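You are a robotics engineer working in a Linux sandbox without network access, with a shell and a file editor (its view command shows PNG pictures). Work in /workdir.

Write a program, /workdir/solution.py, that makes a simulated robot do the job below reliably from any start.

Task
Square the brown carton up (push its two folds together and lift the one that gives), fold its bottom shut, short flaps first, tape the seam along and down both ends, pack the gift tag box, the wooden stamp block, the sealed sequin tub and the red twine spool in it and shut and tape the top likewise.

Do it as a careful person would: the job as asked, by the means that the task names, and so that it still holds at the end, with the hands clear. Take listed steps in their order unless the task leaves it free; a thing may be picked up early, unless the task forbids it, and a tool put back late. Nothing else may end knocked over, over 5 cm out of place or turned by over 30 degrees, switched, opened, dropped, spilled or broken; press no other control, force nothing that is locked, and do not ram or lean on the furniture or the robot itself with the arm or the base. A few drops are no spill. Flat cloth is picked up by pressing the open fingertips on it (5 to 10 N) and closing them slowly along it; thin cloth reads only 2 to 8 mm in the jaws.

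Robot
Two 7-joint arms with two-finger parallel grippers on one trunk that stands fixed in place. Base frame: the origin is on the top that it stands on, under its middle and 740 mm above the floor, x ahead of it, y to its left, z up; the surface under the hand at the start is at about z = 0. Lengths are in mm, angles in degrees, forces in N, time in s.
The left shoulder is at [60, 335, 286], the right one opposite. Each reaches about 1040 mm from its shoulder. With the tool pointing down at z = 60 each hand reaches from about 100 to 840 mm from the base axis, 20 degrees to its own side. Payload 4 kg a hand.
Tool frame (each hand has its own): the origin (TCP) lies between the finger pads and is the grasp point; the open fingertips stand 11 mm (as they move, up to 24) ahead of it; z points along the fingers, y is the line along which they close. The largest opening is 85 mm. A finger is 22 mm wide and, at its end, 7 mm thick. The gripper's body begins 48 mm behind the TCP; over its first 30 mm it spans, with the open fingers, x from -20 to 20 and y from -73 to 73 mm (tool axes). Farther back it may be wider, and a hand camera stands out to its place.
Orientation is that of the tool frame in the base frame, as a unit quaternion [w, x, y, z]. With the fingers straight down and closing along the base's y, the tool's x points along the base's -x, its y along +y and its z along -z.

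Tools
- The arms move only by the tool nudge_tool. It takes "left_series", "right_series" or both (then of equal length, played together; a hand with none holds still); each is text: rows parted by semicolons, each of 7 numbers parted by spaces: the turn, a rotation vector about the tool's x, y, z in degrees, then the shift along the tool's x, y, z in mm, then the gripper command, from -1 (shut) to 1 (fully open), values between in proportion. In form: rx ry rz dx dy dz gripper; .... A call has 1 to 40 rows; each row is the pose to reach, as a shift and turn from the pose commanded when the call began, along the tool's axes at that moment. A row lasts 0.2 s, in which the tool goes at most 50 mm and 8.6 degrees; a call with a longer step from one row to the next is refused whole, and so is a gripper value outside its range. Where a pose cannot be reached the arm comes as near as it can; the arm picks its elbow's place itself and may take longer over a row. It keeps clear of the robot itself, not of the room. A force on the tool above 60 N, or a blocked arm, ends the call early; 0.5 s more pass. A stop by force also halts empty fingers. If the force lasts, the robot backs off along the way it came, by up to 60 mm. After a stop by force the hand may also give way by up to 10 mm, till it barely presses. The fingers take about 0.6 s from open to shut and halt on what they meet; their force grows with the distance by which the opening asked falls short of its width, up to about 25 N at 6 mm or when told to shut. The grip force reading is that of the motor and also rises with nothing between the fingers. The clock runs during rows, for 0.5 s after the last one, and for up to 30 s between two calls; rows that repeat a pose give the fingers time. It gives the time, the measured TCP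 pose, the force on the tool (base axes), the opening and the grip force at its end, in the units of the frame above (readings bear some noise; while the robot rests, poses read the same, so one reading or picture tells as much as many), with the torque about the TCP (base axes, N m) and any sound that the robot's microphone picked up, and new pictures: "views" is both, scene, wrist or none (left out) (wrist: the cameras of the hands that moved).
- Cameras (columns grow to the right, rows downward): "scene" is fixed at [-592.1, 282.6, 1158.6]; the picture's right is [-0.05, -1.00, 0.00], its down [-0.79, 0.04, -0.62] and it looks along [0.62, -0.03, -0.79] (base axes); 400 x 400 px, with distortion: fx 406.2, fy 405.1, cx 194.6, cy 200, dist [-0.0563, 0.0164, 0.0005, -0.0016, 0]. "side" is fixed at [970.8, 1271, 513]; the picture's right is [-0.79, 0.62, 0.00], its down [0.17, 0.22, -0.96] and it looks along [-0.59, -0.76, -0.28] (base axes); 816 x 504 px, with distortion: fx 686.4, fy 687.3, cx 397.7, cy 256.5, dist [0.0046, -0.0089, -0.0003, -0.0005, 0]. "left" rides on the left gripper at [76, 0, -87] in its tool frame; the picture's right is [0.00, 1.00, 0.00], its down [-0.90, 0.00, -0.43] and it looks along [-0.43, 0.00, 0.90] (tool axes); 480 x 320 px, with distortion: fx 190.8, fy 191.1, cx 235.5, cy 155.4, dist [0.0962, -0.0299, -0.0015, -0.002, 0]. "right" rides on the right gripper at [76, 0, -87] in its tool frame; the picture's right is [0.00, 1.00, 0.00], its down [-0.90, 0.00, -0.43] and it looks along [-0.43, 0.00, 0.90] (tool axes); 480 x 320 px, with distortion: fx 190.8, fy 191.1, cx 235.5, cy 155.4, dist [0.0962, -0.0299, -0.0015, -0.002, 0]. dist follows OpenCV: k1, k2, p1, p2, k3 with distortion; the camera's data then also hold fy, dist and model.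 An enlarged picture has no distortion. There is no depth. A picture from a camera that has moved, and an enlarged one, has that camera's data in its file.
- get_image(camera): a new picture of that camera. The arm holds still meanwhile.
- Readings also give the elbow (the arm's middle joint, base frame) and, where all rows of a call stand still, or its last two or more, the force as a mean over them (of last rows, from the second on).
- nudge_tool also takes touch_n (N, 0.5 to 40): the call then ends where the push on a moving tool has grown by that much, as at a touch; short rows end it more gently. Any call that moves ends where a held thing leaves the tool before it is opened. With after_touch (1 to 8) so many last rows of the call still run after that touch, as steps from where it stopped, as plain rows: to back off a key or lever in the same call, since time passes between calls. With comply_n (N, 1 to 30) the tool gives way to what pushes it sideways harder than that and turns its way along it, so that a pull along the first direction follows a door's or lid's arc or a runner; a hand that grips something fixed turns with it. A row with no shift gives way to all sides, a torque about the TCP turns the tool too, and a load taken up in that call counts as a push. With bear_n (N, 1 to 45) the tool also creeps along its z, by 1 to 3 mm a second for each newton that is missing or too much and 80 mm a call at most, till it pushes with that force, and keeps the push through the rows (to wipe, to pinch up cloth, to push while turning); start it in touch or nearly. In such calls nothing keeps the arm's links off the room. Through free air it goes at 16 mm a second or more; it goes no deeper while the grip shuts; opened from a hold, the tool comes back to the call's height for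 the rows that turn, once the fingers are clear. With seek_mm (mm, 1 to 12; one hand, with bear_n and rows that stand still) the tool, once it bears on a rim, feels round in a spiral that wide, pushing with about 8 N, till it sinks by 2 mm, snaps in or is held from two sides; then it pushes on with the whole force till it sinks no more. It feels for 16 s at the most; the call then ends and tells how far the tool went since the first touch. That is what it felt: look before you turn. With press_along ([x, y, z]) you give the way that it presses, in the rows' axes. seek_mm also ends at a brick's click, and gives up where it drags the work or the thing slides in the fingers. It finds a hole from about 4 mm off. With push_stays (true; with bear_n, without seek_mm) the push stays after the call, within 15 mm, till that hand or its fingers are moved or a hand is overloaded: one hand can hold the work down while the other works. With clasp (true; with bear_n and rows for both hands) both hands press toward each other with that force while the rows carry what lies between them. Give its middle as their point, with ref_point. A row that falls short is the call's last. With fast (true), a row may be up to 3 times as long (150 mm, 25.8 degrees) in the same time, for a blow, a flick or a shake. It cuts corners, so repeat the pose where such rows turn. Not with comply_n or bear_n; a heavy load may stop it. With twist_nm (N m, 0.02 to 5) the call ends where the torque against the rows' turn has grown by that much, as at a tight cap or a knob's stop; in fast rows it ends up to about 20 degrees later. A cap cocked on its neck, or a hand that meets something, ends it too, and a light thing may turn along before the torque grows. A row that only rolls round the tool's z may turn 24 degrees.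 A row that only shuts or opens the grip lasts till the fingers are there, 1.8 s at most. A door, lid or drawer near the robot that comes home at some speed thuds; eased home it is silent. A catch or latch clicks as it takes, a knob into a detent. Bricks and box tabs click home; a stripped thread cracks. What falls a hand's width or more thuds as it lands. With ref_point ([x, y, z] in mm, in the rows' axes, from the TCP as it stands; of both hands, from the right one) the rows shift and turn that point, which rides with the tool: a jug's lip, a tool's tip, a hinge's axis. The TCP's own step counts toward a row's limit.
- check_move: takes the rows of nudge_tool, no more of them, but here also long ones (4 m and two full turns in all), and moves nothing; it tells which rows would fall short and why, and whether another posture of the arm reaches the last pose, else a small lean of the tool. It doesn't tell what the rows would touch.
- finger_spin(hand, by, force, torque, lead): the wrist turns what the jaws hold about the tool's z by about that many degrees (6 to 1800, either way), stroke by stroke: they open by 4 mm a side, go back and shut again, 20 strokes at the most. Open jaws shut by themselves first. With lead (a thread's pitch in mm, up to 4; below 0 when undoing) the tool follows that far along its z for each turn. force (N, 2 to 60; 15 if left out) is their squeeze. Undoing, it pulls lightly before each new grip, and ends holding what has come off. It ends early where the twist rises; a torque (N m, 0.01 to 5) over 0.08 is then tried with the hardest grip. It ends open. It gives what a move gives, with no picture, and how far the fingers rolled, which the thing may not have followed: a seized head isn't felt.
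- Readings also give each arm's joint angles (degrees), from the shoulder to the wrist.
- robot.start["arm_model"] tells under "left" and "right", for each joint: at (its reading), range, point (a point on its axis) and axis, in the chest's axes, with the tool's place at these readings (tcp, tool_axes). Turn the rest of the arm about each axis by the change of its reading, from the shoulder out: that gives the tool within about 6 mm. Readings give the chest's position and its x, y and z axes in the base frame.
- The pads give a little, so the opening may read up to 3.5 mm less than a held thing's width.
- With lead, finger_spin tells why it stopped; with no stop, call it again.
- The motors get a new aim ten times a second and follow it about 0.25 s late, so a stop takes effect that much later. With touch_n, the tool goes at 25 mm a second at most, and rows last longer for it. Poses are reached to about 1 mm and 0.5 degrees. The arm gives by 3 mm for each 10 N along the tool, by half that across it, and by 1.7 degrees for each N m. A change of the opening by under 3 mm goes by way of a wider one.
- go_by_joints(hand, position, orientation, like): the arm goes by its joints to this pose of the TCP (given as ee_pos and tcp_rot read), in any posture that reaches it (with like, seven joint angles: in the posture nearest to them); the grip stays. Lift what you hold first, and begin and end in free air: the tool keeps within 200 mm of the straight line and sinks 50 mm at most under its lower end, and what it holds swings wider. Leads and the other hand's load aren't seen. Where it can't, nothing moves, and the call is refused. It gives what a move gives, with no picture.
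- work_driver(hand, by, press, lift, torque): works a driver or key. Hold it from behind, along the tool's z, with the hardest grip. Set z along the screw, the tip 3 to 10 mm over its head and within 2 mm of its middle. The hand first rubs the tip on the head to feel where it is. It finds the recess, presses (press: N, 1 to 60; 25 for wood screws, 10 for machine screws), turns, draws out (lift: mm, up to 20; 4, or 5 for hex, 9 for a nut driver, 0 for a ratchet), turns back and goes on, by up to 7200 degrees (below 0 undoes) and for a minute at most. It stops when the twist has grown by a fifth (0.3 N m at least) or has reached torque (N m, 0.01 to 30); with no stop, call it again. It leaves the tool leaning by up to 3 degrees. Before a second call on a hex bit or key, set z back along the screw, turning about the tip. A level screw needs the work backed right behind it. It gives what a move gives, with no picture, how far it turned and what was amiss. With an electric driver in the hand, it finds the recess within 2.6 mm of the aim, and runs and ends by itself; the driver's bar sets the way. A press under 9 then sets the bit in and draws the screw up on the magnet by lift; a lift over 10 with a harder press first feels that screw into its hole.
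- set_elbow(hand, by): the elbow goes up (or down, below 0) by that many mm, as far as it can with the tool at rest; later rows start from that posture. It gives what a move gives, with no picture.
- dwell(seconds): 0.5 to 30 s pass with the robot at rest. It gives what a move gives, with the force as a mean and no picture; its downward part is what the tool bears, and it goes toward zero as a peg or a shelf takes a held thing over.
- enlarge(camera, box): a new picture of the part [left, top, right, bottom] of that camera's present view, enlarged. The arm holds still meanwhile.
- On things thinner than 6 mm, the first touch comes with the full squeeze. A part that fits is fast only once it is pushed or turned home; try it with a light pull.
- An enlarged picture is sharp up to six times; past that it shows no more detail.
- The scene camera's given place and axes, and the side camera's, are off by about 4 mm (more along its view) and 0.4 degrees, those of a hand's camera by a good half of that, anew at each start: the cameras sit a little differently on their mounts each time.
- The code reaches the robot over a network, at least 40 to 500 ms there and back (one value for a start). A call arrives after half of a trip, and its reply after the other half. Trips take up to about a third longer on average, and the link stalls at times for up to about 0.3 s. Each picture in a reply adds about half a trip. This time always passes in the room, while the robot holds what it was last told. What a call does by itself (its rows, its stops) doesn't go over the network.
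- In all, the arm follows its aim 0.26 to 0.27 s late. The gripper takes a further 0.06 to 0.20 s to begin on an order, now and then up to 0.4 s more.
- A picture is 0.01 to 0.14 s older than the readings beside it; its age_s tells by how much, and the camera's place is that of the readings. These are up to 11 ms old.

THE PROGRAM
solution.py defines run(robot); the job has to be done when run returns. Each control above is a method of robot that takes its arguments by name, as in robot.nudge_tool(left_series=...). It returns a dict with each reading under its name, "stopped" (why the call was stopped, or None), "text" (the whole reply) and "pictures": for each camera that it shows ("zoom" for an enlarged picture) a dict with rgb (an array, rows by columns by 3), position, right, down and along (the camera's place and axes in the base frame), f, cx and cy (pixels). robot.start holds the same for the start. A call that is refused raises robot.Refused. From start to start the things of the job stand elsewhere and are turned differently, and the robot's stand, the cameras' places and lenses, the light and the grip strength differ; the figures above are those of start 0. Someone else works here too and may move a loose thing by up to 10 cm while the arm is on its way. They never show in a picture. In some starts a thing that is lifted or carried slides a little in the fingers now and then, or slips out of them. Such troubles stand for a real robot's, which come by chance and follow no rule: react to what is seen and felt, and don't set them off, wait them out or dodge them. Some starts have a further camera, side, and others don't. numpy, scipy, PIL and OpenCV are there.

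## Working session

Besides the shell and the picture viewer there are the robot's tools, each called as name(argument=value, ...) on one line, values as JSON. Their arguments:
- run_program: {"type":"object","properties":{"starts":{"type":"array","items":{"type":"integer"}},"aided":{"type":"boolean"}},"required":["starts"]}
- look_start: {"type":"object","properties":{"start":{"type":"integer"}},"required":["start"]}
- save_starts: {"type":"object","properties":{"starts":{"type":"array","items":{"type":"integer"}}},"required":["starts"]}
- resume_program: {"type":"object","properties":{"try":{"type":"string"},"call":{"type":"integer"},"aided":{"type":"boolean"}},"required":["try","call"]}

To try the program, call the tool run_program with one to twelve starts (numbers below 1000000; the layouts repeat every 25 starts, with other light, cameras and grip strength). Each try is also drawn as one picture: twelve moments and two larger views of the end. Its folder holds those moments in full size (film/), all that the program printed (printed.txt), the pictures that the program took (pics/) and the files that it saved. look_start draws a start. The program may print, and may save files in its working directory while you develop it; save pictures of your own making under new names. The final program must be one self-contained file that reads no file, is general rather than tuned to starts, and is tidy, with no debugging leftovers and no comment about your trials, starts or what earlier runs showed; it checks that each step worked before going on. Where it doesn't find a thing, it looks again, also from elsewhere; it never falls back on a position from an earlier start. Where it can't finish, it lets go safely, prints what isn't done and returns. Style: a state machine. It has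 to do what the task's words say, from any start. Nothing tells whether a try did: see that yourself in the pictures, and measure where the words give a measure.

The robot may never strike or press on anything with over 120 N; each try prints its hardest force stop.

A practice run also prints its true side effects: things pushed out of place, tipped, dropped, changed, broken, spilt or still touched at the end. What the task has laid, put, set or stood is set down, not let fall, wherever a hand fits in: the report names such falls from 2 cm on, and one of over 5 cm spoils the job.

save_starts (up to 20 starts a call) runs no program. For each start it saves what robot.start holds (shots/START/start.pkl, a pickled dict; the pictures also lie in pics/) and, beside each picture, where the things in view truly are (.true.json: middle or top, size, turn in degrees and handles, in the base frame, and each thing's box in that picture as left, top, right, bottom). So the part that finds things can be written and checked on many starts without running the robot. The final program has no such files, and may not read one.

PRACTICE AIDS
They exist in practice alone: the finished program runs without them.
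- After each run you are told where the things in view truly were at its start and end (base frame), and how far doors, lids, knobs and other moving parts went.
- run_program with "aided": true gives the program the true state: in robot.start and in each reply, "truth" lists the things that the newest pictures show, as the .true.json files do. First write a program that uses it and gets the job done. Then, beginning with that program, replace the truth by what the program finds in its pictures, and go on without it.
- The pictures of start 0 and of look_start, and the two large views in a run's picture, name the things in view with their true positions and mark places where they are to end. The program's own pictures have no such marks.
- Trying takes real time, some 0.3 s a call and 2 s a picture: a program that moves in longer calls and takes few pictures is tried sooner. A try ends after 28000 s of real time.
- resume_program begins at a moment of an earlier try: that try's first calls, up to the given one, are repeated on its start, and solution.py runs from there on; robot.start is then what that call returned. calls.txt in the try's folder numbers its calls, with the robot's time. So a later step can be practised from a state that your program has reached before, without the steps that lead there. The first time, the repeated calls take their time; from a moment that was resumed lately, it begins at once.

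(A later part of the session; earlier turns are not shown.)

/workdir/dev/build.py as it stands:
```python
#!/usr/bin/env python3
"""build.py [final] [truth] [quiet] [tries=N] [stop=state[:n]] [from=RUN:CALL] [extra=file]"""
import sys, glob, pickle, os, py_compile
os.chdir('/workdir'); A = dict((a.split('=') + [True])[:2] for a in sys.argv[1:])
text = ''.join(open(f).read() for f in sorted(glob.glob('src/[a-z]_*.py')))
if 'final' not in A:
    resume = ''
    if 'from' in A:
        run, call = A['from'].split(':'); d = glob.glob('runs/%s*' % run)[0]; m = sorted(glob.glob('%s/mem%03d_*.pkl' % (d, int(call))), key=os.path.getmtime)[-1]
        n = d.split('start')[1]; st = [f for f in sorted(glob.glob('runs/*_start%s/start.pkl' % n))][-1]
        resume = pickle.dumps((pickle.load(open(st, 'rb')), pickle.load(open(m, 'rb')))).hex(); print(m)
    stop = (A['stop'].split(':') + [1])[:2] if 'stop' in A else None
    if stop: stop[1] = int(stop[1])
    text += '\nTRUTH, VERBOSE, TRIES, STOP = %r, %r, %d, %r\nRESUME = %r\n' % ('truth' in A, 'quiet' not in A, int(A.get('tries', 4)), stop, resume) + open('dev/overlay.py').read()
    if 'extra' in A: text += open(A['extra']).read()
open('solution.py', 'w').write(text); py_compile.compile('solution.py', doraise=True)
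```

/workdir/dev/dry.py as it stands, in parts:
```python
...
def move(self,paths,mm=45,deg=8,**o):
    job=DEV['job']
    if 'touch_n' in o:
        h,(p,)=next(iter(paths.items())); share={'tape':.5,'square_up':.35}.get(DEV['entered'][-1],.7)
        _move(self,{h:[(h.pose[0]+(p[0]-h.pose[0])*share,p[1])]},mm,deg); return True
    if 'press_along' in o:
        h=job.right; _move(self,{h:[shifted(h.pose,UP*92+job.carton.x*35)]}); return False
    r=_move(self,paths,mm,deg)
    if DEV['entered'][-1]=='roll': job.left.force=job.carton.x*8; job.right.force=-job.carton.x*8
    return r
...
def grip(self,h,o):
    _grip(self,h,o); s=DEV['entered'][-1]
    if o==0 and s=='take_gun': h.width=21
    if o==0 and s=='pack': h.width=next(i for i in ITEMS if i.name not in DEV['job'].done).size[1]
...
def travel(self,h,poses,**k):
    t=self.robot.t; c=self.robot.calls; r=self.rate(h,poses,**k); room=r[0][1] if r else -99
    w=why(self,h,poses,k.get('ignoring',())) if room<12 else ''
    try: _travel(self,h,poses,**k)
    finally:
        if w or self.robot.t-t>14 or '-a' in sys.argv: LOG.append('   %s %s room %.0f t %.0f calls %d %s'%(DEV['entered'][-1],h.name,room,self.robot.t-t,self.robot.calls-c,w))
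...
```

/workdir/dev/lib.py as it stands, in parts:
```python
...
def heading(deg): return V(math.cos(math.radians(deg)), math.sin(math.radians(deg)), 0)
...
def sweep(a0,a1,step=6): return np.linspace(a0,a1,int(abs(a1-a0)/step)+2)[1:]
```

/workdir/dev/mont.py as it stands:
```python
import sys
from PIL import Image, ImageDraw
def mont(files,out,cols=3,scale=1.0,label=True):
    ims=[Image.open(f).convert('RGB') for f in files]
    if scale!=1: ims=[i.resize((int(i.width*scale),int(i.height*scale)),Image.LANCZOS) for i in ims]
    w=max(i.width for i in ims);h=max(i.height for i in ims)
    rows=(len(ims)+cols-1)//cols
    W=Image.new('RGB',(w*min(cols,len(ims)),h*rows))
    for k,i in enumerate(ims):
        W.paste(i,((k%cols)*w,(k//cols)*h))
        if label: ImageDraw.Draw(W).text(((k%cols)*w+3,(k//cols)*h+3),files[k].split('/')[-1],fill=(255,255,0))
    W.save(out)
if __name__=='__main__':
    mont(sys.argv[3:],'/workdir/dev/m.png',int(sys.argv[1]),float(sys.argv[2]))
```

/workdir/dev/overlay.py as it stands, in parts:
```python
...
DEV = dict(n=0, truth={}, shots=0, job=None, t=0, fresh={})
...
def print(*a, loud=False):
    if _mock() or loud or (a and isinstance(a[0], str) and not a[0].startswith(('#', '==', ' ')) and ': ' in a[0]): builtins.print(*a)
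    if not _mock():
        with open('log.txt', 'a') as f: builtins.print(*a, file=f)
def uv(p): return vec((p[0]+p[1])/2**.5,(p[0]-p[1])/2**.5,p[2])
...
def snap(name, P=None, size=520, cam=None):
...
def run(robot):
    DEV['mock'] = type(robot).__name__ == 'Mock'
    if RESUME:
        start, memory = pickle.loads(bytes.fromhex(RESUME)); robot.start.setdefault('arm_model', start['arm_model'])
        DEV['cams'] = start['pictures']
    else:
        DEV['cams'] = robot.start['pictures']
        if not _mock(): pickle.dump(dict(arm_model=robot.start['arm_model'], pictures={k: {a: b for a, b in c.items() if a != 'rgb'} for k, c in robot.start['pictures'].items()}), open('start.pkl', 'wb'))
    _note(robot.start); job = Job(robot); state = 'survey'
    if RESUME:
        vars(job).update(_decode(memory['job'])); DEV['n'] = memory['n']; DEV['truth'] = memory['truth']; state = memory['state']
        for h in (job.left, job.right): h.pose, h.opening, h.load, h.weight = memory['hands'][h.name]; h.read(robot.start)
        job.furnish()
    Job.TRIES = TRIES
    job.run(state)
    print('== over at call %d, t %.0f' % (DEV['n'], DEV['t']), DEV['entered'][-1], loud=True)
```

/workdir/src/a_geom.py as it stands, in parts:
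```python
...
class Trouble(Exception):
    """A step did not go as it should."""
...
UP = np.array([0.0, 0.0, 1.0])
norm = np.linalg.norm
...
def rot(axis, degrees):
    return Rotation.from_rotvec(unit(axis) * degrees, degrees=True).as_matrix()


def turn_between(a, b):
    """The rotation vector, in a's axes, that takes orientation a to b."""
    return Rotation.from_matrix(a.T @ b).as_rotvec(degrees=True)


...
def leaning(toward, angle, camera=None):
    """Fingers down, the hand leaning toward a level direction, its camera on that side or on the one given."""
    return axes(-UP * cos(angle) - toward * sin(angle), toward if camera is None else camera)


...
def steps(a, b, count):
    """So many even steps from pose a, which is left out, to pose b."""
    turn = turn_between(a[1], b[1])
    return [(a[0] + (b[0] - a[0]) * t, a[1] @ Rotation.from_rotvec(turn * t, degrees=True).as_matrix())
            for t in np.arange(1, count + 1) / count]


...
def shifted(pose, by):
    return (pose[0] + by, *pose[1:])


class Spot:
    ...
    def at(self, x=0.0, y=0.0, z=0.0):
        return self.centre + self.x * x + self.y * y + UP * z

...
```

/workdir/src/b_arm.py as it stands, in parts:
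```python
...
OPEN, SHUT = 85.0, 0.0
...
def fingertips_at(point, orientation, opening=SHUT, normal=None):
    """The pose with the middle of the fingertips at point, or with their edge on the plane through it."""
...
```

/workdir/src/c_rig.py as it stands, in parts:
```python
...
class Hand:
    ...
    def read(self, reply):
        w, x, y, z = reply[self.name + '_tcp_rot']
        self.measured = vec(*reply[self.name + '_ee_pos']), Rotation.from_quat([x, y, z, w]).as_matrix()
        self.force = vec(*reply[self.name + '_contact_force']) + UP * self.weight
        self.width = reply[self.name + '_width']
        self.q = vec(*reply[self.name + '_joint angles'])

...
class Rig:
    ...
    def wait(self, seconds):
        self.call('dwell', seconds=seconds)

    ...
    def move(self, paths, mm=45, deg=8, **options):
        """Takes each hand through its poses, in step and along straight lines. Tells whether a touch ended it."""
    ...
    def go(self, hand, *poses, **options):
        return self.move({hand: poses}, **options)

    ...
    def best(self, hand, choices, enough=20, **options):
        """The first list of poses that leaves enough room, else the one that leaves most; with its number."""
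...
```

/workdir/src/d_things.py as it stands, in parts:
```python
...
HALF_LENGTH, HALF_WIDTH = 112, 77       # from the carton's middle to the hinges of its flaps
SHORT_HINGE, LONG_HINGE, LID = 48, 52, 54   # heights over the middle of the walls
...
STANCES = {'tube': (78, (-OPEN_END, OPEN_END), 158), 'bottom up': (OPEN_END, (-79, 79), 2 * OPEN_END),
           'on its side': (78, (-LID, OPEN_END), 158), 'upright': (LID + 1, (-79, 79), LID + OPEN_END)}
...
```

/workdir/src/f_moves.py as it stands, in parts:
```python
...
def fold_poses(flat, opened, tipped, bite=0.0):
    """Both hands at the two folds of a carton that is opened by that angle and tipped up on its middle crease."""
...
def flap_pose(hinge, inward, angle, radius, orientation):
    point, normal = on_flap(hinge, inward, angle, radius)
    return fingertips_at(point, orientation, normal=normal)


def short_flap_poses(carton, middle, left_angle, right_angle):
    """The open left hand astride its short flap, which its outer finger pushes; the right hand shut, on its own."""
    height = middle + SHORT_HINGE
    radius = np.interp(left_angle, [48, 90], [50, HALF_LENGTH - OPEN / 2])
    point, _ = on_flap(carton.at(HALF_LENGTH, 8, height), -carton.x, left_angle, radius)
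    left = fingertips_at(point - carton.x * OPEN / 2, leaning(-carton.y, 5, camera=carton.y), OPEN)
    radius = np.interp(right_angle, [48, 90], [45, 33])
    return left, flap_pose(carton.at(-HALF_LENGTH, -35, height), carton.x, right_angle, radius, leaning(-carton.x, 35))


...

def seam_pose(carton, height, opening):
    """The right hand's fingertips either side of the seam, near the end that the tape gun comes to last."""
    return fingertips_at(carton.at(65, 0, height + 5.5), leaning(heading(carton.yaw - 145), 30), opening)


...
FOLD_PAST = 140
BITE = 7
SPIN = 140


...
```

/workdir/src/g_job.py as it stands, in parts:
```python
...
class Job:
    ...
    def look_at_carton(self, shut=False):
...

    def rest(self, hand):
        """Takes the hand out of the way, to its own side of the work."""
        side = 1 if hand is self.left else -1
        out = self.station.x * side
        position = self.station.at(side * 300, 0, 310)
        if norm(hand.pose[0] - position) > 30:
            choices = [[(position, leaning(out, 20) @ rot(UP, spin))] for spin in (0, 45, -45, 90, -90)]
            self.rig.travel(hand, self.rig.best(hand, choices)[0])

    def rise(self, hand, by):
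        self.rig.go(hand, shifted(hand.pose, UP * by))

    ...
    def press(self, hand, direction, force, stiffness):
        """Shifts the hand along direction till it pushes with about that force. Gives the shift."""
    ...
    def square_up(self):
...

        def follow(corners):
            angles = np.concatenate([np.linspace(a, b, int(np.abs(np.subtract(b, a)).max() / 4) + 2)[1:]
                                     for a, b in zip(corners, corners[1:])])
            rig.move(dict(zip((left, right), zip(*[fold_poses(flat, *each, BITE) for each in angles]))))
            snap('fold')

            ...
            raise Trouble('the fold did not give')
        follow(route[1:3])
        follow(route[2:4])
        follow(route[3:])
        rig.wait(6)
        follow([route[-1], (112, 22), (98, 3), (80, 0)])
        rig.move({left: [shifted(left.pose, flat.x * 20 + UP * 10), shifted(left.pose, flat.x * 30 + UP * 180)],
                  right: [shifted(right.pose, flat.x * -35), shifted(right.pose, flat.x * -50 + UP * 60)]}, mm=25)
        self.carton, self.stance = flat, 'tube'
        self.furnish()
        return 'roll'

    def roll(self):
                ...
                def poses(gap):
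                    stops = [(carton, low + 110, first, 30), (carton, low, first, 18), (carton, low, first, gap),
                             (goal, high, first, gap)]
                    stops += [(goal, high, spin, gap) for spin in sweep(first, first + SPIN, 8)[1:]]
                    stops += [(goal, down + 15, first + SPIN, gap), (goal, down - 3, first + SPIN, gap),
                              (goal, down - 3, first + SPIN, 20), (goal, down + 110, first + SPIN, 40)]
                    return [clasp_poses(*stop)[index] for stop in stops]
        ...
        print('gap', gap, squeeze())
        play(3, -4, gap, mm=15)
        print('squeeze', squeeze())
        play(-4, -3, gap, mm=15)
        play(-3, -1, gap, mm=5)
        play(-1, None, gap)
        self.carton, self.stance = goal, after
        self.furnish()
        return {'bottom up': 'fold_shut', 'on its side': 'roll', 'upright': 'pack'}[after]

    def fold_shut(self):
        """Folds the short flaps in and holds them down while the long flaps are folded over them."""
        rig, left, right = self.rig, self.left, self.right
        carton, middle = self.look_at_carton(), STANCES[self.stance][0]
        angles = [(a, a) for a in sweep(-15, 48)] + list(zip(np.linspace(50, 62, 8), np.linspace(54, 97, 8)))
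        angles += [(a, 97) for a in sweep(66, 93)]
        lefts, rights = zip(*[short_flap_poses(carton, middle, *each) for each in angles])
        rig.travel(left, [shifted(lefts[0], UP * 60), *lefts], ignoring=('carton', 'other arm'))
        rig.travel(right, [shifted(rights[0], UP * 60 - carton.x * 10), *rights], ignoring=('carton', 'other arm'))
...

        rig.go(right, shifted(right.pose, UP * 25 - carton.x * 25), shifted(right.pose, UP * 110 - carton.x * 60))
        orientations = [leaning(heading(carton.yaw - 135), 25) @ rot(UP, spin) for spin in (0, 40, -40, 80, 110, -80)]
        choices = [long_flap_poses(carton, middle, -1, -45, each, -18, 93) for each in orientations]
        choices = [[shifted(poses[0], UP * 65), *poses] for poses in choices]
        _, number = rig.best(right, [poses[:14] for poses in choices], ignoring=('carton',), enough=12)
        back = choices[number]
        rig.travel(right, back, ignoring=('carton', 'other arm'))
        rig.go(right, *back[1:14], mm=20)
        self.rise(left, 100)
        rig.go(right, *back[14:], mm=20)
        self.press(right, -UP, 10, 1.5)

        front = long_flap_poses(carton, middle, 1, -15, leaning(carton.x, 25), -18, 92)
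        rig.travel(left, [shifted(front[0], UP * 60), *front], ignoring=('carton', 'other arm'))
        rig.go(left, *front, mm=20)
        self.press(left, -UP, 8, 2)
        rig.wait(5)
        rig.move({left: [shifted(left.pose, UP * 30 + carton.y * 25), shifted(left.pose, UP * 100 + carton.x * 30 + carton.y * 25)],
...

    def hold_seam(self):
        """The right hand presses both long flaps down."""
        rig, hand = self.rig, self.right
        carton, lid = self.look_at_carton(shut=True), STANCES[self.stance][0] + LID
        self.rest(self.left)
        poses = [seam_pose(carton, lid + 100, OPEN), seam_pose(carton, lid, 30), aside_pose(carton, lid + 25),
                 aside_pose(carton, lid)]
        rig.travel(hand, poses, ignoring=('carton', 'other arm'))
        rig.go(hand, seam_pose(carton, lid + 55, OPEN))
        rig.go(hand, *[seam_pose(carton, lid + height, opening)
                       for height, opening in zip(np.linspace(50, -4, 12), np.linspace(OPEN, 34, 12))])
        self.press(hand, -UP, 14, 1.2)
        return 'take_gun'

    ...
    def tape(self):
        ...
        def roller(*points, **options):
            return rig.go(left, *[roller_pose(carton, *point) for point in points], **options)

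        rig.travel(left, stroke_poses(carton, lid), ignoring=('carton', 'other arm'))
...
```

```bash
cd /workdir; d=$(ls -d runs/* | tail -1); tail -n +16 $d/log.txt | cut -c1-130
```

```text
#58 t125 n l [535.2  -4.6  23.4] F [-0.2  0.6 -0.4] w42 [-15  34  -8 130  17  16 -53] 
#59 t127 n r [145.8  -5.4  22.3] F [0.2 0.4 0.3] w43 [ -78  -45 -149  107  -36   38   -5] stopped in row 1 (right hand): touch
#60 t134 n r [176.4  -5.5  76.6] F [-27.7   2.5   7.6] w43 [ -79  -44 -144   96  -31   54   -7] 
    truth: carton [435, -2, 3] yaw -135 tilt 1, left wall=23.9
#62 t136 n l [539.1  -4.7  23.9] F [ 4.3  0.8 -1.5] w42 [-15  34  -7 130  17  16 -53] 
#62 t136 n r [196.5  -3.2 114.6] F [-5.2 -0.1  2.6] w42 [ -75  -38 -140   99  -30   50   -8] 
    truth: carton [416, -5, 2] yaw -135 tilt 0, left wall=50
#64 t139 n l [525.2  -4.4  92.9] F [ 2.8  0.  -0.4] w42 [-25  25 -18 124   8  35 -44] 
#64 t139 n r [192.3  -3.1 108.3] F [-3.8 -0.1  1. ] w42 [ -69  -36 -138  107  -31   36   -8] 
    truth: carton [407, -4, 37] yaw -135 tilt 19, left wall=67.9
#66 t142 n l [493.1  -5.2 146.7] F [ 3.   0.5 -0.4] w42 [-32  24 -23 116  -2  56 -34] 
#66 t142 n r [216.8  -2.5 133.7] F [-1.6 -0.1 -0.4] w42 [ -65  -35 -135  108  -27   32  -12] 
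    truth: carton [385, -4, 68] yaw -134 tilt 34, left wall=99.1
#68 t147 n l [469.2  -4.9 185.2] F [22.5 -3.   5.9] w43 [-36  25 -26 110  -6  70 -32] 
#68 t147 n r [275.3  -3.2 148.7] F [-22.    2.3  -6.1] w42 [ -73  -39 -135   95  -28   42   -9] 
    truth: carton [377, -2, 89] yaw -135 tilt 49, left wall=135.1
#70 t155 d l [469.3  -4.9 185.1] F [23.3 -2.9  4.5] w43 [-36  25 -26 110  -6  70 -32] 
#70 t155 d r [275.4  -3.2 148.6] F [-22.3   2.9  -6.8] w42 [ -73  -39 -135   95  -28   42  -10] 
#71 t157 n l [501.   -5.  134.6] F [ 1.7 -0.3  0. ] w42 [-35  34 -23 108  -3  66 -30] stopped in row 6 (left hand): the held thing
#71 t157 n r [302.2  -4.2 162.2] F [-0.9 -0.2  1.2] w42 [ -78  -41 -136   87  -28   51   -8] 
#72 t160 n l [540.9  -4.7  25.1] F [1.3 0.5 0. ] w42 [-27  40 -15 117   5  36 -35] 
#72 t160 n r [284.6  -4.6 171.2] F [ 1.6  1.3 13. ] w42 [ -85  -44 -139   76  -29   69   -8] 
    truth: carton [371, -4, 7] yaw -135 tilt 3, left wall=106.5
#74 t164 n l [569.6  -5.2 206.1] F [-0.1  0.4 -0.7] w42 [-32  22 -19 102   0  69 -31] 
#74 t164 n r [230.2  -5.2 222.6] F [ 0.5 -0.9 -0.1] w42 [ -78  -36 -136   81  -25   73  -11] 
== roll at call 74, t 164
#75 t166 n r [185.8  -2.9 265.2] F [0.2 0.8 0.1] w42 [ -73  -23 -148   90   -4   64   37] 
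#76 t169 g r [184.6  -3.2 265.1] F [0.5 0.5 0.1] w42 [ -55  -31 -117   89  -22   68   53] 
#77 t172 n r [137.4  14.4 301.7] F [ 0.  -0.3  0.9] w42 [ -44  -14 -125  100    1   58  104] 
#78 t174 g r [137.4  14.4 302.1] F [ 0.1 -1.6 -0.7] w42 [-30 -25 -97 100 -18  62 123] 
#79 t176 n r [116.5  27.2 309.4] F [-0.4  0.3 -0.3] w42 [ -21  -14 -100  105   -2   56  144] 
#80 t177 g r [116.2  27.3 309.5] F [ 0.4  0.4 -0.4] w42 [-18 -20 -91 105 -12  58 154] 
#81 t180 n l [401.2  -5.9 360. ] F [ 0.3  0.7 -0.8] w85 [-27 -14 -27 107  -6  85 -44] 
    truth: carton [371, -4, 2] yaw -135 tilt 0, left wall=87.3
#83 t183 n l [534.2  -5.  206.7] F [-0.3  0.1  0. ] w0 [-38  34 -24  94  -4  86  10] 
#84 t184 g l [534.1  -4.6 207.7] F [-0.3 -0.4  0.3] w0 [-41  35 -30  94  -2  85   7] 
#85 t187 n r [159.2  56.9 267.5] F [-0.4  0.3 -0.3] w0 [ -33  -23 -108  109    2   48  163] 
#86 t188 g r [159.5  56.9 266.6] F [-0.6 -0.2 -0.1] w0 [ -37  -20 -115  109    8   48  157] 
#87 t189 n r [181.   54.2 248.3] F [ 0.4 -0.3  0.4] w0 [ -43  -22 -122  111   13   41  166] 
#88 t190 g r [181.1  55.4 247.7] F [0.2 0.2 0. ] w0 [ -46  -20 -127  111   17   41  161] 
#89 t192 n r [195.5  39.2 229.5] F [-0.3 -1.   0.1] w0 [ -52  -21 -135  113   23   35  168] 
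#90 t193 g r [196.6  39.8 229.8] F [0.4 0.  0.8] w0 [ -56  -20 -140  113   28   36  164] 
#91 t194 n r [199.8  26.9 221.9] F [ 0.8 -0.5 -0.1] w0 [ -56  -21 -141  114   30   31  168] 
#92 t195 g r [200.5  26.7 222. ] F [ 0.4  0.  -0.7] w0 [ -61  -20 -147  115   34   32  164] 
#93 t197 n r [202.7  11.5 213.5] F [ 0.8  0.4 -0.4] w0 [ -62  -20 -149  116   35   28  170] 
#94 t198 g r [202.8  11.5 213.8] F [-0.2 -0.5  0. ] w0 [ -66  -20 -153  116   38   29  167] 
#95 t199 n r [201.3  -4.6 206.9] F [ 0.   0.4 -0.8] w0 [ -65  -20 -154  116   40   26  170] 
#96 t200 g r [201.3  -4.9 207.4] F [-0.2  0.5 -0.4] w0 [ -70  -20 -159  117   44   27  167] 
#97 t202 n l [523.   -2.7  96.6] F [0.4 0.6 0. ] w0 [-39  45 -28 101   2  68   7] 
#97 t202 n r [212.4  -4.4  97.5] F [-0.1  0.2 -0.4] w0 [ -60  -38 -142  122   53    3  150] 
#98 t203 n l [504.4  -5.7  98.5] F [0.3 1.  0.1] w0 [-39  43 -28 105   1  66   7] 
#98 t203 n r [234.   -4.   97.8] F [-0.9  0.2  0.8] w0 [ -65  -39 -144  119   54    4  151] 
#99 t204 n l [502.7  -4.2  98.2] F [ 6.6 -0.9  2.7] w0 [-39  43 -28 106   1  65   6] 
#99 t204 n r [233.4  -4.2  97.7] F [-5.7 -0.4  0.4] w0 [ -65  -38 -144  119   54    4  151] 
#100 t206 n l [502.8  -4.1  98.3] F [ 7.1 -2.2  2.7] w0 [-39  43 -28 106   1  65   6] 
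#100 t206 n r [233.7  -4.2  97.7] F [-7.6  1.6  2.9] w0 [ -65  -38 -145  119   54    4  151] 
gap -4.924085501838518 7.353910524340094
#101 t212 n l [548.7  27.  188.2] F [ 7.  -0.9 -0.4] w0 [ -14   35    9   91  -18   87 -117] 
#101 t212 n r [282.5  27.6 186. ] F [-7.8  0.1 -0.1] w0 [ -68  -30 -137  111   -7   16   83] 
squeeze 7.389265863399421
#102 t213 n l [549.6  27.7 162.9] F [6.2 1.3 3.6] w0 [ -14   38    9   92  -18   84 -116] 
#102 t213 n r [283.3  27.6 160.3] F [-7.1  1.1  1.2] w0 [ -70  -32 -139  113   -8   12   83] 
#103 t216 n l [570.2  27.3 142.7] F [1.1 0.6 0.1] w0 [ -15   42    9   89  -18   84 -114] 
#103 t216 n r [261.3  27.3 142.5] F [0.3 0.4 0. ] w0 [ -67  -33 -138  118   -9    7   81] 
#104 t217 n l [590.9  26.5 255.9] F [-0.4  0.8 -0.1] w0 [ -16   36    9   76  -17  101 -118] 
#104 t217 n r [241.2  26.8 255.1] F [ 0.4 -0.5 -0.2] w0 [ -50  -22 -122  111   -1   26   77] 
== fold_shut at call 104, t 217
    truth: carton [412, -40, 127] yaw -135 tilt 90, left wall=93.4
== over at call 105, t 217 fold_shut
```

```bash
cd /workdir; python3 - <<'E'
s=open('src/g_job.py').read()
old=s[s.index("        def follow(corners):"):s.index("        self.carton, self.stance = flat, 'tube'")]
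new='''        def follow(*corners):
            angles = np.concatenate([np.linspace(a, b, int(np.abs(np.subtract(b, a)).max() / 4) + 2)[1:]
                                     for a, b in zip(corners, corners[1:])])
            rig.move(dict(zip((left, right), zip(*[fold_poses(flat, *each, BITE) for each in angles]))))

        follow((22, 0), route[1])
        if -right.force @ flat.x > 24:
            raise Trouble('the fold did not give')
        follow(*route[1:])
        if -right.force @ flat.x < 5:
            raise Trouble('the carton has slipped from between the hands')
        rig.wait(6)
        follow(route[-1], (116, 36))
        lowering = [fold_poses(flat, 116, tipped)[0] for tipped in sweep(34, 1, 3)]
        rig.move({left: lowering, right: steps(right.pose, shifted(right.pose, flat.x * -50), len(lowering))})
        rig.go(left, shifted(left.pose, flat.x * 25 + UP * 15), shifted(left.pose, flat.x * 60 + UP * 180), mm=25)
'''
s=s.replace(old,new)
open('src/g_job.py','w').write(s)
E
tail -3 runs/050_start13/calls.txt; python3 dev/build.py truth tries=1 stop=take_gun from=050_start13:104
```

```text
103 215.6 s nudge_tool
104 217.1 s nudge_tool
105 217.4 s enlarge
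runs/050_start13/mem104_fold_shut.pkl
```

resume_program(try="050_start13", call=104, aided=true)

```text
start 13: the program ran to its end; ended at 283 s after 34 calls; force stops 0; side effects: order tray was pushed out of place; picture: runs/051_start13/film.png
truly, at the start (base frame, mm): brown carton middle [113.0, 198.0, 2.0], turned -135.0 degrees; gift tag box middle [307.0, 579.0, 20.0], turned 48.0 degrees; brown carton inside top [82.0, 230.0, 79.0], turned -135.0 degrees; wooden stamp block middle [396.0, 427.0, 16.0], turned 41.0 degrees; sealed sequin tub middle [458.0, 497.0, 29.0], turned 45.0 degrees; red twine spool middle [375.0, 526.0, 34.0], turned -135.0 degrees; carton leaflet middle [325.0, -14.0, 133.0], turned -135.0 degrees; order tray middle [371.0, 515.0, 5.0], turned 45.0 degrees
truly, at the end (base frame, mm): brown carton middle [204.0, 360.0, 127.0], turned -137.0 degrees; gift tag box middle [350.0, 621.0, 20.0], turned 48.0 degrees; brown carton inside top [257.0, 304.0, 171.0], turned -137.0 degrees; wooden stamp block middle [438.0, 469.0, 16.0], turned 41.0 degrees; sealed sequin tub middle [500.0, 538.0, 29.0], turned 45.0 degrees; red twine spool middle [417.0, 568.0, 34.0], turned -135.0 degrees; brown carton back bottom flap middle [308.0, 252.0, 215.0], turned to 5.7 degrees (shut 90.0, open 0.0); brown carton back wall middle [311.0, 249.0, 127.0], turned to 89.6 degrees (shut 90.0, open 0.0); brown carton right bottom flap middle [199.0, 250.0, 194.0], turned to 57.7 degrees (shut 90.0, open 0.0); brown carton left bottom flap middle [313.0, 357.0, 188.0], turned to 67.6 degrees (shut 90.0, open 0.0); brown carton right wall middle [176.0, 228.0, 127.0], turned to 90.4 degrees (shut 90.0, open 0.0); brown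 carton front bottom flap middle [204.0, 360.0, 215.0], turned to -1.2 degrees (shut 90.0, open 0.0); brown carton back top flap middle [311.0, 249.0, 38.0], turned to -0.6 degrees (shut 90.0, open 0.0); brown carton left wall middle [339.0, 381.0, 127.0], turned to 90.4 degrees (shut 90.0, open 0.0); brown carton right top flap middle [176.0, 228.0, 42.0], turned to -0.0 degrees (shut 90.0, open 0.0); brown carton left top flap middle [339.0, 381.0, 42.0], turned to 0.0 degrees (shut 90.0, open 0.0)
truly, parts that move: brown carton back wall turns from 90 (shut) to 0 (open) degrees: 178 at the start, 45 to 178 on the way, 89.6 at the end; brown carton left wall turns from 90 (shut) to 0 (open) degrees: 2 at the start, 2 to 135.1 on the way, 90.4 at the end; brown carton front top flap turns from 90 (shut) to 0 (open) degrees: 0.1 at the start, 0.1 to 6.8 on the way, 5.9 at the end; brown carton back top flap turns from 90 (shut) to 0 (open) degrees: 0 at the start, -1.2 to 0.3 on the way, -0.6 at the end; brown carton left top flap turns from 90 (shut) to 0 (open) degrees: 0 at the start, 0 to 0 on the way, 0 at the end; brown carton front bottom flap turns from 90 (shut) to 0 (open) degrees: 0 at the start, -1.3 to 0.2 on the way, -1.2 at the end; brown carton back bottom flap turns from 90 (shut) to 0 (open) degrees: 0 at the start, -1.3 to 30.6 on the way, 5.7 at the end; brown carton left bottom flap turns from 90 (shut) to 0 (open) degrees: 0 at the start, 0 to 94.1 on the way, 67.6 at the end
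fold_shut: the right hand meets nothing to press on
== over at call 138, t 282 fold_shut
```

```bash
cd /workdir; cat > dev/log.sh <<'E'
#!/bin/bash
# log.sh [dir] [n]: the last n lines of a log, without the elbow moves
d=${1:-$(ls -d /workdir/runs/* | tail -1)}; [ -d "$d" ] || d=/workdir/runs/$d
grep -v '^#[0-9]* t[0-9]* g ' $d/log.txt | sed 's/  */ /g; s/\[ /[/g; s/ \]/]/g; s/stopped in row/row/; s/ (\(left\|right\) hand)//' | tail -n ${2:-60} | cut -c1-150
E
chmod +x dev/log.sh; dev/log.sh
```

```text
== fold_shut at call 104, t 0
#105 t219 n r [179.1 31.9 283.7] F [-0.4 0.4 0.1] w0 [-47 -13 -127 108 11 44 102] 
#107 t222 n r [139.2 29.6 300.4] F [0. -0.8 -0.4] w0 [-28 -14 -107 106 1 52 132] 
#109 t225 n r [117. 27.5 309.8] F [0.6 0.6 -0.7] w0 [-19 -16 -96 105 -6 56 148] 
#111 t229 n l [419.3 44.7 455.8] F [-0.3 -0.7 -1.2] w85 [13 -4 0 84 0 101 -156] 
 truth: carton [412, -40, 127] yaw -135 tilt 90, left wall=93.4
#114 t233 n l [499.4 30.5 291.] F [0.3 0.3 1.2] w85 [-1 5 -4 104 4 74 -139] 
#115 t235 n r [257. 72.9 293.4] F [-0.9 -0.5 0.3] w0 [-48 -19 -111 109 -7 32 160] 
#117 t243 n l [417.2 29.7 186.] F [3. -0.8 3.8] w85 [8 7 -8 125 5 52 -155] 
#117 t243 n r [324.3 72.3 202.3] F [-1.5 1.5 6.2] w0 [-80 -27 -143 110 -6 16 160] 
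#118 t244 n l [417.8 29.7 184.1] F [1.8 -1.5 5.] w86 [8 7 -8 125 5 52 -154] 
#119 t246 n r [264.2 72.3 308.6] F [-0.8 -0.1 -0.8] w0 [-58 -14 -126 107 7 34 148] 
#120 t248 n r [360.6 150.5 352.5] F [0.6 -0.8 -0.1] w0 [-57 -24 -110 109 15 14 136] 
#122 t252 n r [400.7 167.9 361.] F [0.3 -0.3 -0.9] w0 [-64 -26 -113 110 36 1 115] 
#124 t255 n r [406.1 171.9 347.4] F [-1.2 1.2 0.1] w0 [-69 -26 -116 112 36 -4 115] 
#126 t261 n r [363.4 152. 310.1] F [0.1 -0.5 1.1] w0 [-98 -32 -119 82 128 -74 74] 
#128 t266 n r [365. 87.7 241.2] F [-0.8 3.7 6.6] w0 [-87 -43 -110 88 114 -70 78] 
#129 t268 n l [416.3 30.5 281.5] F [0.5 0.9 0.5] w85 [7 -1 -8 112 3 73 -151] 
#130 t270 n r [364.2 70.4 204.2] F [-0.5 0.4 0.3] w0 [-86 -45 -113 91 112 -67 79] 
#131 t272 n r [364. 70. 198.4] F [-0.2 0.8 0.8] w0 [-86 -46 -113 91 111 -66 80] 
#132 t273 n r [364.2 70. 192.6] F [-0.6 -0.1 0.3] w0 [-86 -46 -114 92 110 -66 81] 
#133 t275 n r [363.5 70.5 186.3] F [0.1 0.5 0.6] w0 [-86 -46 -114 92 110 -65 81] 
#134 t277 n r [363.7 70.5 180.1] F [0.1 0.1 0.7] w0 [-87 -47 -114 93 109 -65 82] 
#135 t278 n r [363.9 70.4 174.3] F [-0.2 -0.6 -0.6] w0 [-87 -47 -114 93 108 -64 83] 
#136 t280 n r [363.6 70.1 168.2] F [-0.3 0.1 -0.6] w0 [-87 -48 -115 94 108 -64 83] 
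fold_shut: the right hand meets nothing to press on
#137 t281 n l [415.7 30.5 342.3] F [-0.1 -0.6 -0.2] w85 [7 -3 -8 103 2 84 -150] 
#138 t282 n r [363.5 69.4 228.5] F [0.4 0.4 0.4] w0 [-85 -44 -111 89 113 -69 77] 
Given up. Done: []
== over at call 138, t 282 fold_shut
```

```bash
cd /workdir; python3 - <<'E'
s=open('src/g_job.py').read()
s=s.replace("""        rig.go(right, *back[1:14], mm=20)
""","""        snap('short')
        for a, b in ((1, 6), (6, 8), (8, 10), (10, 12), (12, 14), (14, 16)):
            rig.go(right, *back[a:b], mm=20)
            print(b, uv(left.force))
            snap('back')
""").replace("rig.go(right, *back[14:], mm=20)","rig.go(right, *back[16:], mm=20)")
open('src/g_job.py','w').write(s)
E
python3 dev/build.py truth tries=1 stop=take_gun from=050_start13:104
```

```text
runs/050_start13/mem104_fold_shut.pkl
```

resume_program(try="050_start13", call=104, aided=true)

```text
start 13: the program ran to its end; ended at 287 s after 43 calls; force stops 0; side effects: order tray was pushed out of place; picture: runs/052_start13/film.png
truly, at the start (base frame, mm): brown carton middle [113.0, 198.0, 2.0], turned -135.0 degrees; gift tag box middle [307.0, 579.0, 20.0], turned 48.0 degrees; brown carton inside top [82.0, 230.0, 79.0], turned -135.0 degrees; wooden stamp block middle [396.0, 427.0, 16.0], turned 41.0 degrees; sealed sequin tub middle [458.0, 497.0, 29.0], turned 45.0 degrees; red twine spool middle [375.0, 526.0, 34.0], turned -135.0 degrees; carton leaflet middle [325.0, -14.0, 133.0], turned -135.0 degrees; order tray middle [371.0, 515.0, 5.0], turned 45.0 degrees
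truly, at the end (base frame, mm): brown carton middle [216.0, 361.0, 127.0], turned -138.0 degrees; gift tag box middle [350.0, 621.0, 20.0], turned 48.0 degrees; brown carton inside top [267.0, 304.0, 171.0], turned -138.0 degrees; wooden stamp block middle [438.0, 469.0, 16.0], turned 41.0 degrees; sealed sequin tub middle [500.0, 538.0, 29.0], turned 45.0 degrees; red twine spool middle [417.0, 568.0, 34.0], turned -135.0 degrees; brown carton back bottom flap middle [315.0, 256.0, 214.0], turned to 14.2 degrees (shut 90.0, open 0.0); brown carton back wall middle [321.0, 250.0, 127.0], turned to 88.7 degrees (shut 90.0, open 0.0); brown carton right bottom flap middle [212.0, 256.0, 184.0], turned to 73.6 degrees (shut 90.0, open 0.0); brown carton left bottom flap middle [324.0, 354.0, 177.0], turned to 84.0 degrees (shut 90.0, open 0.0); brown carton right wall middle [185.0, 231.0, 127.0], turned to 91.3 degrees (shut 90.0, open 0.0); brown carton front bottom flap middle [215.0, 362.0, 215.0], turned to -1.3 degrees (shut 90.0, open 0.0); brown carton back top flap middle [322.0, 249.0, 38.0], turned to -1.4 degrees (shut 90.0, open 0.0); brown carton left wall middle [352.0, 380.0, 127.0], turned to 91.3 degrees (shut 90.0, open 0.0); brown carton right top flap middle [185.0, 231.0, 42.0], turned to -0.0 degrees (shut 90.0, open 0.0); brown carton left top flap middle [352.0, 380.0, 42.0], turned to 0.0 degrees (shut 90.0, open 0.0)
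truly, parts that move: brown carton left bottom flap turns from 90 (shut) to 0 (open) degrees: 0 at the start, 0 to 95 on the way, 84 at the end; brown carton right bottom flap turns from 90 (shut) to 0 (open) degrees: 0.1 at the start, 0.1 to 88.2 on the way, 73.6 at the end; brown carton right wall turns from 90 (shut) to 0 (open) degrees: 93.4 at the start, 91.3 to 93.4 on the way, 91.3 at the end; brown carton left wall turns from 90 (shut) to 0 (open) degrees: 93.4 at the start, 91.3 to 93.4 on the way, 91.3 at the end; brown carton front bottom flap turns from 90 (shut) to 0 (open) degrees: 0.1 at the start, -1.4 to 0.1 on the way, -1.3 at the end; brown carton back bottom flap turns from 90 (shut) to 0 (open) degrees: 0 at the start, -1.5 to 38.2 on the way, 14.2 at the end; brown carton right top flap turns from 90 (shut) to 0 (open) degrees: -0 at the start, -0 to -0 on the way, -0 at the end; brown carton left top flap turns from 90 (shut) to 0 (open) degrees: 0 at the start, 0 to 0 on the way, 0 at the end
fold_shut: the right hand meets nothing to press on
== over at call 147, t 287 fold_shut
```

```bash
cd /workdir; dev/log.sh "" 36 | head -28; d=$(ls -d runs/* | tail -1); python3 dev/mont.py 3 .6 $(ls $d/s*.png | head -7 | tail -6)
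```

```text
#119 t246 n r [264.6 72.7 309.4] F [0.2 0.4 0.2] w0 [-59 -13 -127 107 7 33 149] 
#120 t248 n r [391.4 153.4 378.2] F [-0.1 -0.4 -0.1] w0 [-60 -24 -110 110 17 4 136] 
#122 t252 n r [406.4 151.3 365.9] F [0.4 0.6 0.2] w0 [-68 -23 -115 112 51 -8 105] 
#124 t258 n r [364.3 150.9 308.3] F [0.1 0.1 0.2] w0 [-95 -35 -113 82 123 -76 76] 
 truth: carton [396, -40, 126] yaw -130 tilt 90, left B=93.4, left wall=92.4, right B=87.5
#126 t261 n r [363.4 131.5 253.4] F [-0.8 2.3 -0.4] w0 [-94 -38 -115 88 120 -70 79] 
6 [1. -1. 4.6]
 truth: carton [397, -40, 126] yaw -130 tilt 90, back B=4.1, left B=93.5, left wall=92.4, right B=87.6
#128 t263 n r [363.7 120.7 254.3] F [-0.8 4.3 1.1] w0 [-92 -39 -115 87 120 -70 78] 
8 [1.8 -3.7 5.3]
 truth: carton [396, -42, 126] yaw -130 tilt 90, back B=11.1, front T=2.1, left B=94.7, left wall=92.4, right B=88.2
#130 t265 n r [363.9 109. 253.] F [-2.1 5.7 2.7] w0 [-91 -39 -115 87 120 -69 77] 
10 [1.1 -3.8 4.]
 truth: carton [400, -52, 126] yaw -132 tilt 90, back B=12.4, front T=4, left B=94.4, left wall=92.4, right B=88
#132 t267 n r [363.9 96.9 249.1] F [-1.8 5.2 4.5] w0 [-90 -39 -115 88 119 -68 76] 
12 [1.3 -2.5 3.9]
 truth: carton [399, -52, 126] yaw -132 tilt 90, back B=23.4, front T=4.6, left B=94.4, left wall=92.4, right B=88
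#134 t269 n r [364.3 86.3 242.3] F [-2.5 3.6 5.6] w0 [-89 -40 -117 88 119 -67 75] 
14 [1.3 -3.9 4.6]
 truth: carton [399, -52, 126] yaw -132 tilt 90, back B=35.8, front T=4.6, left B=94.4, left wall=92.4, right B=88
#136 t271 n r [365. 82.9 239.1] F [-5.7 8.6 13.1] w0 [-89 -40 -117 89 118 -66 75] 
16 [1.1 -6.3 2.5]
 truth: carton [399, -54, 126] yaw -132 tilt 90, back B=38.2, front T=5.4, left B=95, left wall=92.4, right B=88
#138 t273 n l [415.8 31.5 281.1] F [-0.1 0.1 -0.7] w85 [7 -1 -8 113 2 72 -151] 
#139 t275 n r [363.6 69. 205.3] F [-0.4 0.3 -0.6] w0 [-88 -42 -118 90 115 -63 77] 
#140 t277 n r [363.7 69.5 199.8] F [-0.5 -0.1 0.7] w0 [-88 -43 -118 91 115 -63 78] 
#141 t278 n r [364. 69.6 194.] F [-0.6 -0.3 0.2] w0 [-88 -43 -119 91 114 -62 78] 
#142 t280 n r [363. 69.3 187.7] F [0.1 -0.6 0.] w0 [-88 -44 -119 92 113 -62 79] 
```

View /workdir/dev/m.png

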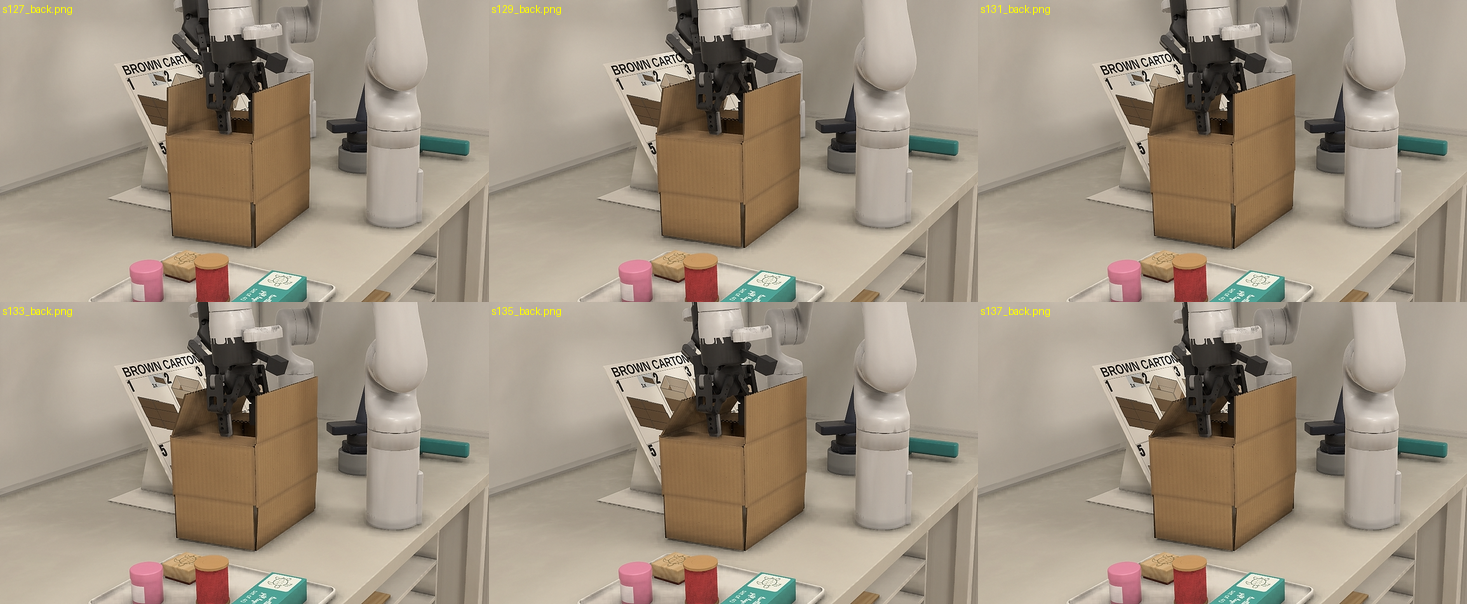

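```bash
cd /workdir; python3 - <<'E'
s=open('src/f_moves.py').read()
old=s[s.index("def short_flap_poses"):s.index("def seam_pose")]
new='''def short_flap_poses(carton, middle, side, spin):
    """One hand folding the short flap at its own end past level, as it springs back."""
    hinge, out = carton.at(side * HALF_LENGTH, 0, middle + SHORT_HINGE), carton.x * side
    orientation = leaning(out, 30) @ rot(UP, spin)
    return [flap_pose(hinge, -out, angle, 52, orientation) for angle in sweep(-22, SHORT_FLAP_PAST)]


def astride_pose(carton, middle, height):
    """The left hand's open fingertips over the ends of both short flaps, leaving room for the back flap."""
    return fingertips_at(carton.at(0, 33, middle + SHORT_HINGE + height), leaning(-carton.y, 8, camera=carton.y), OPEN)


def long_flap_poses(carton, middle, side, x, orientation):
    """One hand folding the front (side 1) or the back (side -1) long flap. It drags downward at first, for grip."""
    hinge = carton.at(x, side * HALF_WIDTH, middle + LONG_HINGE)
    return [flap_pose(hinge, -side * carton.y, angle, np.interp(angle, [0, 45], [64, 50]), orientation)
            for angle in sweep(-26, 92)]


'''
s=s.replace(old,new).replace("BITE = 7\n","BITE = 7\nSHORT_FLAP_PAST = 116\n")
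open('src/f_moves.py','w').write(s)
s=open('src/g_job.py').read()
old=s[s.index("    def fold_shut(self):"):s.index("    def hold_seam(self):")]
new='''    def fold_short(self):
        """Folds both short flaps in at once, so that the carton stays where it is."""
        rig, hands = self.rig, (self.left, self.right)
        carton, middle = self.look_at_carton(), STANCES[self.stance][0]
        paths = {}
        for hand, side in zip(hands, (1, -1)):
            choices = [short_flap_poses(carton, middle, side, spin) for spin in (0, 45, -45, 90, -90)]
            choices = [[shifted(poses[0], UP * 70), *poses] for poses in choices]
            paths[hand], _ = rig.best(hand, choices, ignoring=('carton', 'other arm'))
            rig.travel(hand, paths[hand], ignoring=('carton', 'other arm'))
        rig.move(paths, mm=20)
        if min(hand.force[2] for hand in hands) < 1.2:
            raise Trouble('a short flap is not under the fingers')
        snap('short')
        rig.wait(7)
        rig.move({hand: [shifted(hand.pose, UP * 50 + carton.x * side * 15), shifted(hand.pose, UP * 120 + carton.x * side * 90)]
                  for hand, side in zip(hands, (1, -1))}, mm=20)
        return 'fold_long'

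    def fold_long(self):
        """The left hand holds the short flaps down till the right has folded a long flap over them; then the other."""
        rig, left, right = self.rig, self.left, self.right
        carton, middle = self.look_at_carton(), STANCES[self.stance][0]
        above, astride = astride_pose(carton, middle, 105), astride_pose(carton, middle, -10)
        rig.travel(left, [above, astride], ignoring=('carton',))
        rig.go(left, astride_pose(carton, middle, 45))
        rig.go(left, astride, mm=10)
        if left.force[2] < 2:
            raise Trouble('the short flaps are not under the fingers')
        snap('astride')

        orientations = [leaning(heading(carton.yaw - 135), 25) @ rot(UP, spin) for spin in (0, 40, -40, 80, 110, -80)]
        choices = [long_flap_poses(carton, middle, -1, -25, orientation) for orientation in orientations]
        back, _ = rig.best(right, [[shifted(poses[0], UP * 55), *poses] for poses in choices], ignoring=('carton',), enough=12)
        rig.travel(right, back, ignoring=('carton', 'other arm'))
        for a, b in ((1, 9), (9, 13), (13, 17), (17, 30)):
            rig.go(right, *back[a:b], mm=20)
            print(b, uv(left.force))
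            snap('back')
        self.press(right, -UP, 10, 1.5)
        self.rise(left, 115)

        front = long_flap_poses(carton, middle, 1, -5, leaning(carton.x, 25))
        rig.travel(left, [shifted(front[0], UP * 55), *front], ignoring=('carton', 'other arm'))
        rig.go(left, *front, mm=20)
        self.press(left, -UP, 8, 2)
        snap('front')
        rig.wait(5)
        rig.move({hand: [shifted(hand.pose, UP * 30 + carton.y * side * 25),
                         shifted(hand.pose, UP * 100 + (carton.x * 50 + carton.y * 25) * side)]
                  for hand, side in ((left, 1), (right, -1))}, mm=20)
        return 'hold_seam'

'''
s=s.replace(old,new).replace("'fold_shut'","'fold_short'")
old=s[s.index("    def rest(self"):s.index("    def rise(self")]
new='''    def rest(self, hand):
        """Takes the hand out of the way, to its own side of the work, unless it is there."""
        side = 1 if hand is self.left else -1
        out = self.station.x * side
        position = self.station.at(side * 290, 0, 310)
        if (hand.pose[0] - position) @ out < -60 or hand.pose[0][2] < 200:
            orientations = [leaning(out, 15) @ rot(UP, spin) for spin in range(0, 360, 45)]
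            orientations.sort(key=lambda orientation: norm(turn_between(hand.pose[1], orientation)))
            self.rig.travel(hand, self.rig.best(hand, [[(position, each)] for each in orientations], enough=35)[0])

'''
s=s.replace(old,new)
open('src/g_job.py','w').write(s)
s=open('dev/overlay.py').read()
s=s.replace("state = memory['state']","state = {'fold_shut': 'fold_short'}.get(memory['state'], memory['state'])")
open('dev/overlay.py','w').write(s)
s=open('dev/dry.py').read()
s=s.replace("    return r\nRig.move=move","    if DEV['entered'][-1] in('fold_short','fold_long'): job.left.force=job.right.force=UP*4\n    if DEV['entered'][-1]=='square_up': job.right.force=-job.carton.x*8\n    return r\nRig.move=move").replace("UP*92+job.carton.x*35","UP*54+job.carton.x*15")
open('dev/dry.py','w').write(s)
E
timeout 500 python3 dev/dry.py 13 8; python3 dev/build.py truth tries=1 stop=take_gun from=050_start13:104
```

```text
13 cpu 29 flat [416.7  -1. ] 45.0 tray shift 60 ['== fold_short at call 76, t 158', '== fold_short at call 253, t 549', '== over at call 354, t 774 finish']
runs/050_start13/mem104_fold_shut.pklTraceback (most recent call last):
  File "/workdir/dev/dry.py", line 40, in <module>
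    print(i,'cpu %.0f'%(time.time()-t),'flat',uv(j.flat_place.centre)[:2],j.flat_place.yaw,'tray shift %.0f'%norm(j.tray_parking.centre-j.tray_home.centre),[l for l in L if ': ' in l and 'truth' not in l or 'over' in l or 'short' in l]); print('\n'.join(LOG),flush=True)
                                                                                                                                                                                                                                              ~~~~~^^^^^^^^^^^^^^^^^^^^^^^^^^^
TypeError: print() got an unexpected keyword argument 'flush'
```

resume_program(try="050_start13", call=104, aided=true)

```text
start 13: the program ran to its end; ended at 311 s after 48 calls; force stops 0; side effects: order tray was pushed out of place; picture: runs/053_start13/film.png
truly, at the start (base frame, mm): brown carton middle [113.0, 198.0, 2.0], turned -135.0 degrees; gift tag box middle [307.0, 579.0, 20.0], turned 48.0 degrees; brown carton inside top [82.0, 230.0, 79.0], turned -135.0 degrees; wooden stamp block middle [396.0, 427.0, 16.0], turned 41.0 degrees; sealed sequin tub middle [458.0, 497.0, 29.0], turned 45.0 degrees; red twine spool middle [375.0, 526.0, 34.0], turned -135.0 degrees; carton leaflet middle [325.0, -14.0, 133.0], turned -135.0 degrees; order tray middle [371.0, 515.0, 5.0], turned 45.0 degrees
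truly, at the end (base frame, mm): brown carton middle [238.0, 391.0, 127.0], turned -147.0 degrees; gift tag box middle [350.0, 621.0, 20.0], turned 48.0 degrees; brown carton inside top [280.0, 327.0, 171.0], turned -147.0 degrees; wooden stamp block middle [438.0, 469.0, 16.0], turned 41.0 degrees; sealed sequin tub middle [500.0, 538.0, 29.0], turned 45.0 degrees; red twine spool middle [417.0, 568.0, 34.0], turned -135.0 degrees; brown carton back bottom flap middle [325.0, 265.0, 215.0], turned to 1.5 degrees (shut 90.0, open 0.0); brown carton right bottom flap middle [217.0, 286.0, 189.0], turned to 65.8 degrees (shut 90.0, open 0.0); brown carton left bottom flap middle [347.0, 369.0, 189.0], turned to 65.5 degrees (shut 90.0, open 0.0); brown carton back wall middle [326.0, 264.0, 127.0], turned to 88.7 degrees (shut 90.0, open 0.0); brown carton front bottom flap middle [238.0, 391.0, 215.0], turned to 0.1 degrees (shut 90.0, open 0.0); brown carton right wall middle [188.0, 266.0, 127.0], turned to 91.3 degrees (shut 90.0, open 0.0); brown carton left wall middle [375.0, 389.0, 127.0], turned to 91.3 degrees (shut 90.0, open 0.0); brown carton back top flap middle [326.0, 264.0, 38.0], turned to -1.1 degrees (shut 90.0, open 0.0); brown carton right top flap middle [188.0, 266.0, 42.0], turned to -0.0 degrees (shut 90.0, open 0.0); brown carton front top flap middle [239.0, 390.0, 38.0], turned to 1.8 degrees (shut 90.0, open 0.0)
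truly, parts that move: brown carton left bottom flap turns from 90 (shut) to 0 (open) degrees: 0 at the start, 0 to 110.6 on the way, 65.5 at the end; brown carton right bottom flap turns from 90 (shut) to 0 (open) degrees: 0.1 at the start, 0.1 to 111.1 on the way, 65.8 at the end; brown carton right wall turns from 90 (shut) to 0 (open) degrees: 93.4 at the start, 88.5 to 93.4 on the way, 91.3 at the end; brown carton left wall turns from 90 (shut) to 0 (open) degrees: 93.4 at the start, 88.5 to 93.4 on the way, 91.3 at the end; brown carton front bottom flap turns from 90 (shut) to 0 (open) degrees: 0.1 at the start, 0.1 to 0.1 on the way, 0.1 at the end; brown carton back bottom flap turns from 90 (shut) to 0 (open) degrees: 0 at the start, 0 to 12.1 on the way, 1.5 at the end; brown carton right top flap turns from 90 (shut) to 0 (open) degrees: -0 at the start, -0 to -0 on the way, -0 at the end; brown carton left top flap turns from 90 (shut) to 0 (open) degrees: 0 at the start, 0 to 0 on the way, 0 at the end
fold_long: the right hand meets nothing to press on
== over at call 152, t 311 fold_long
```

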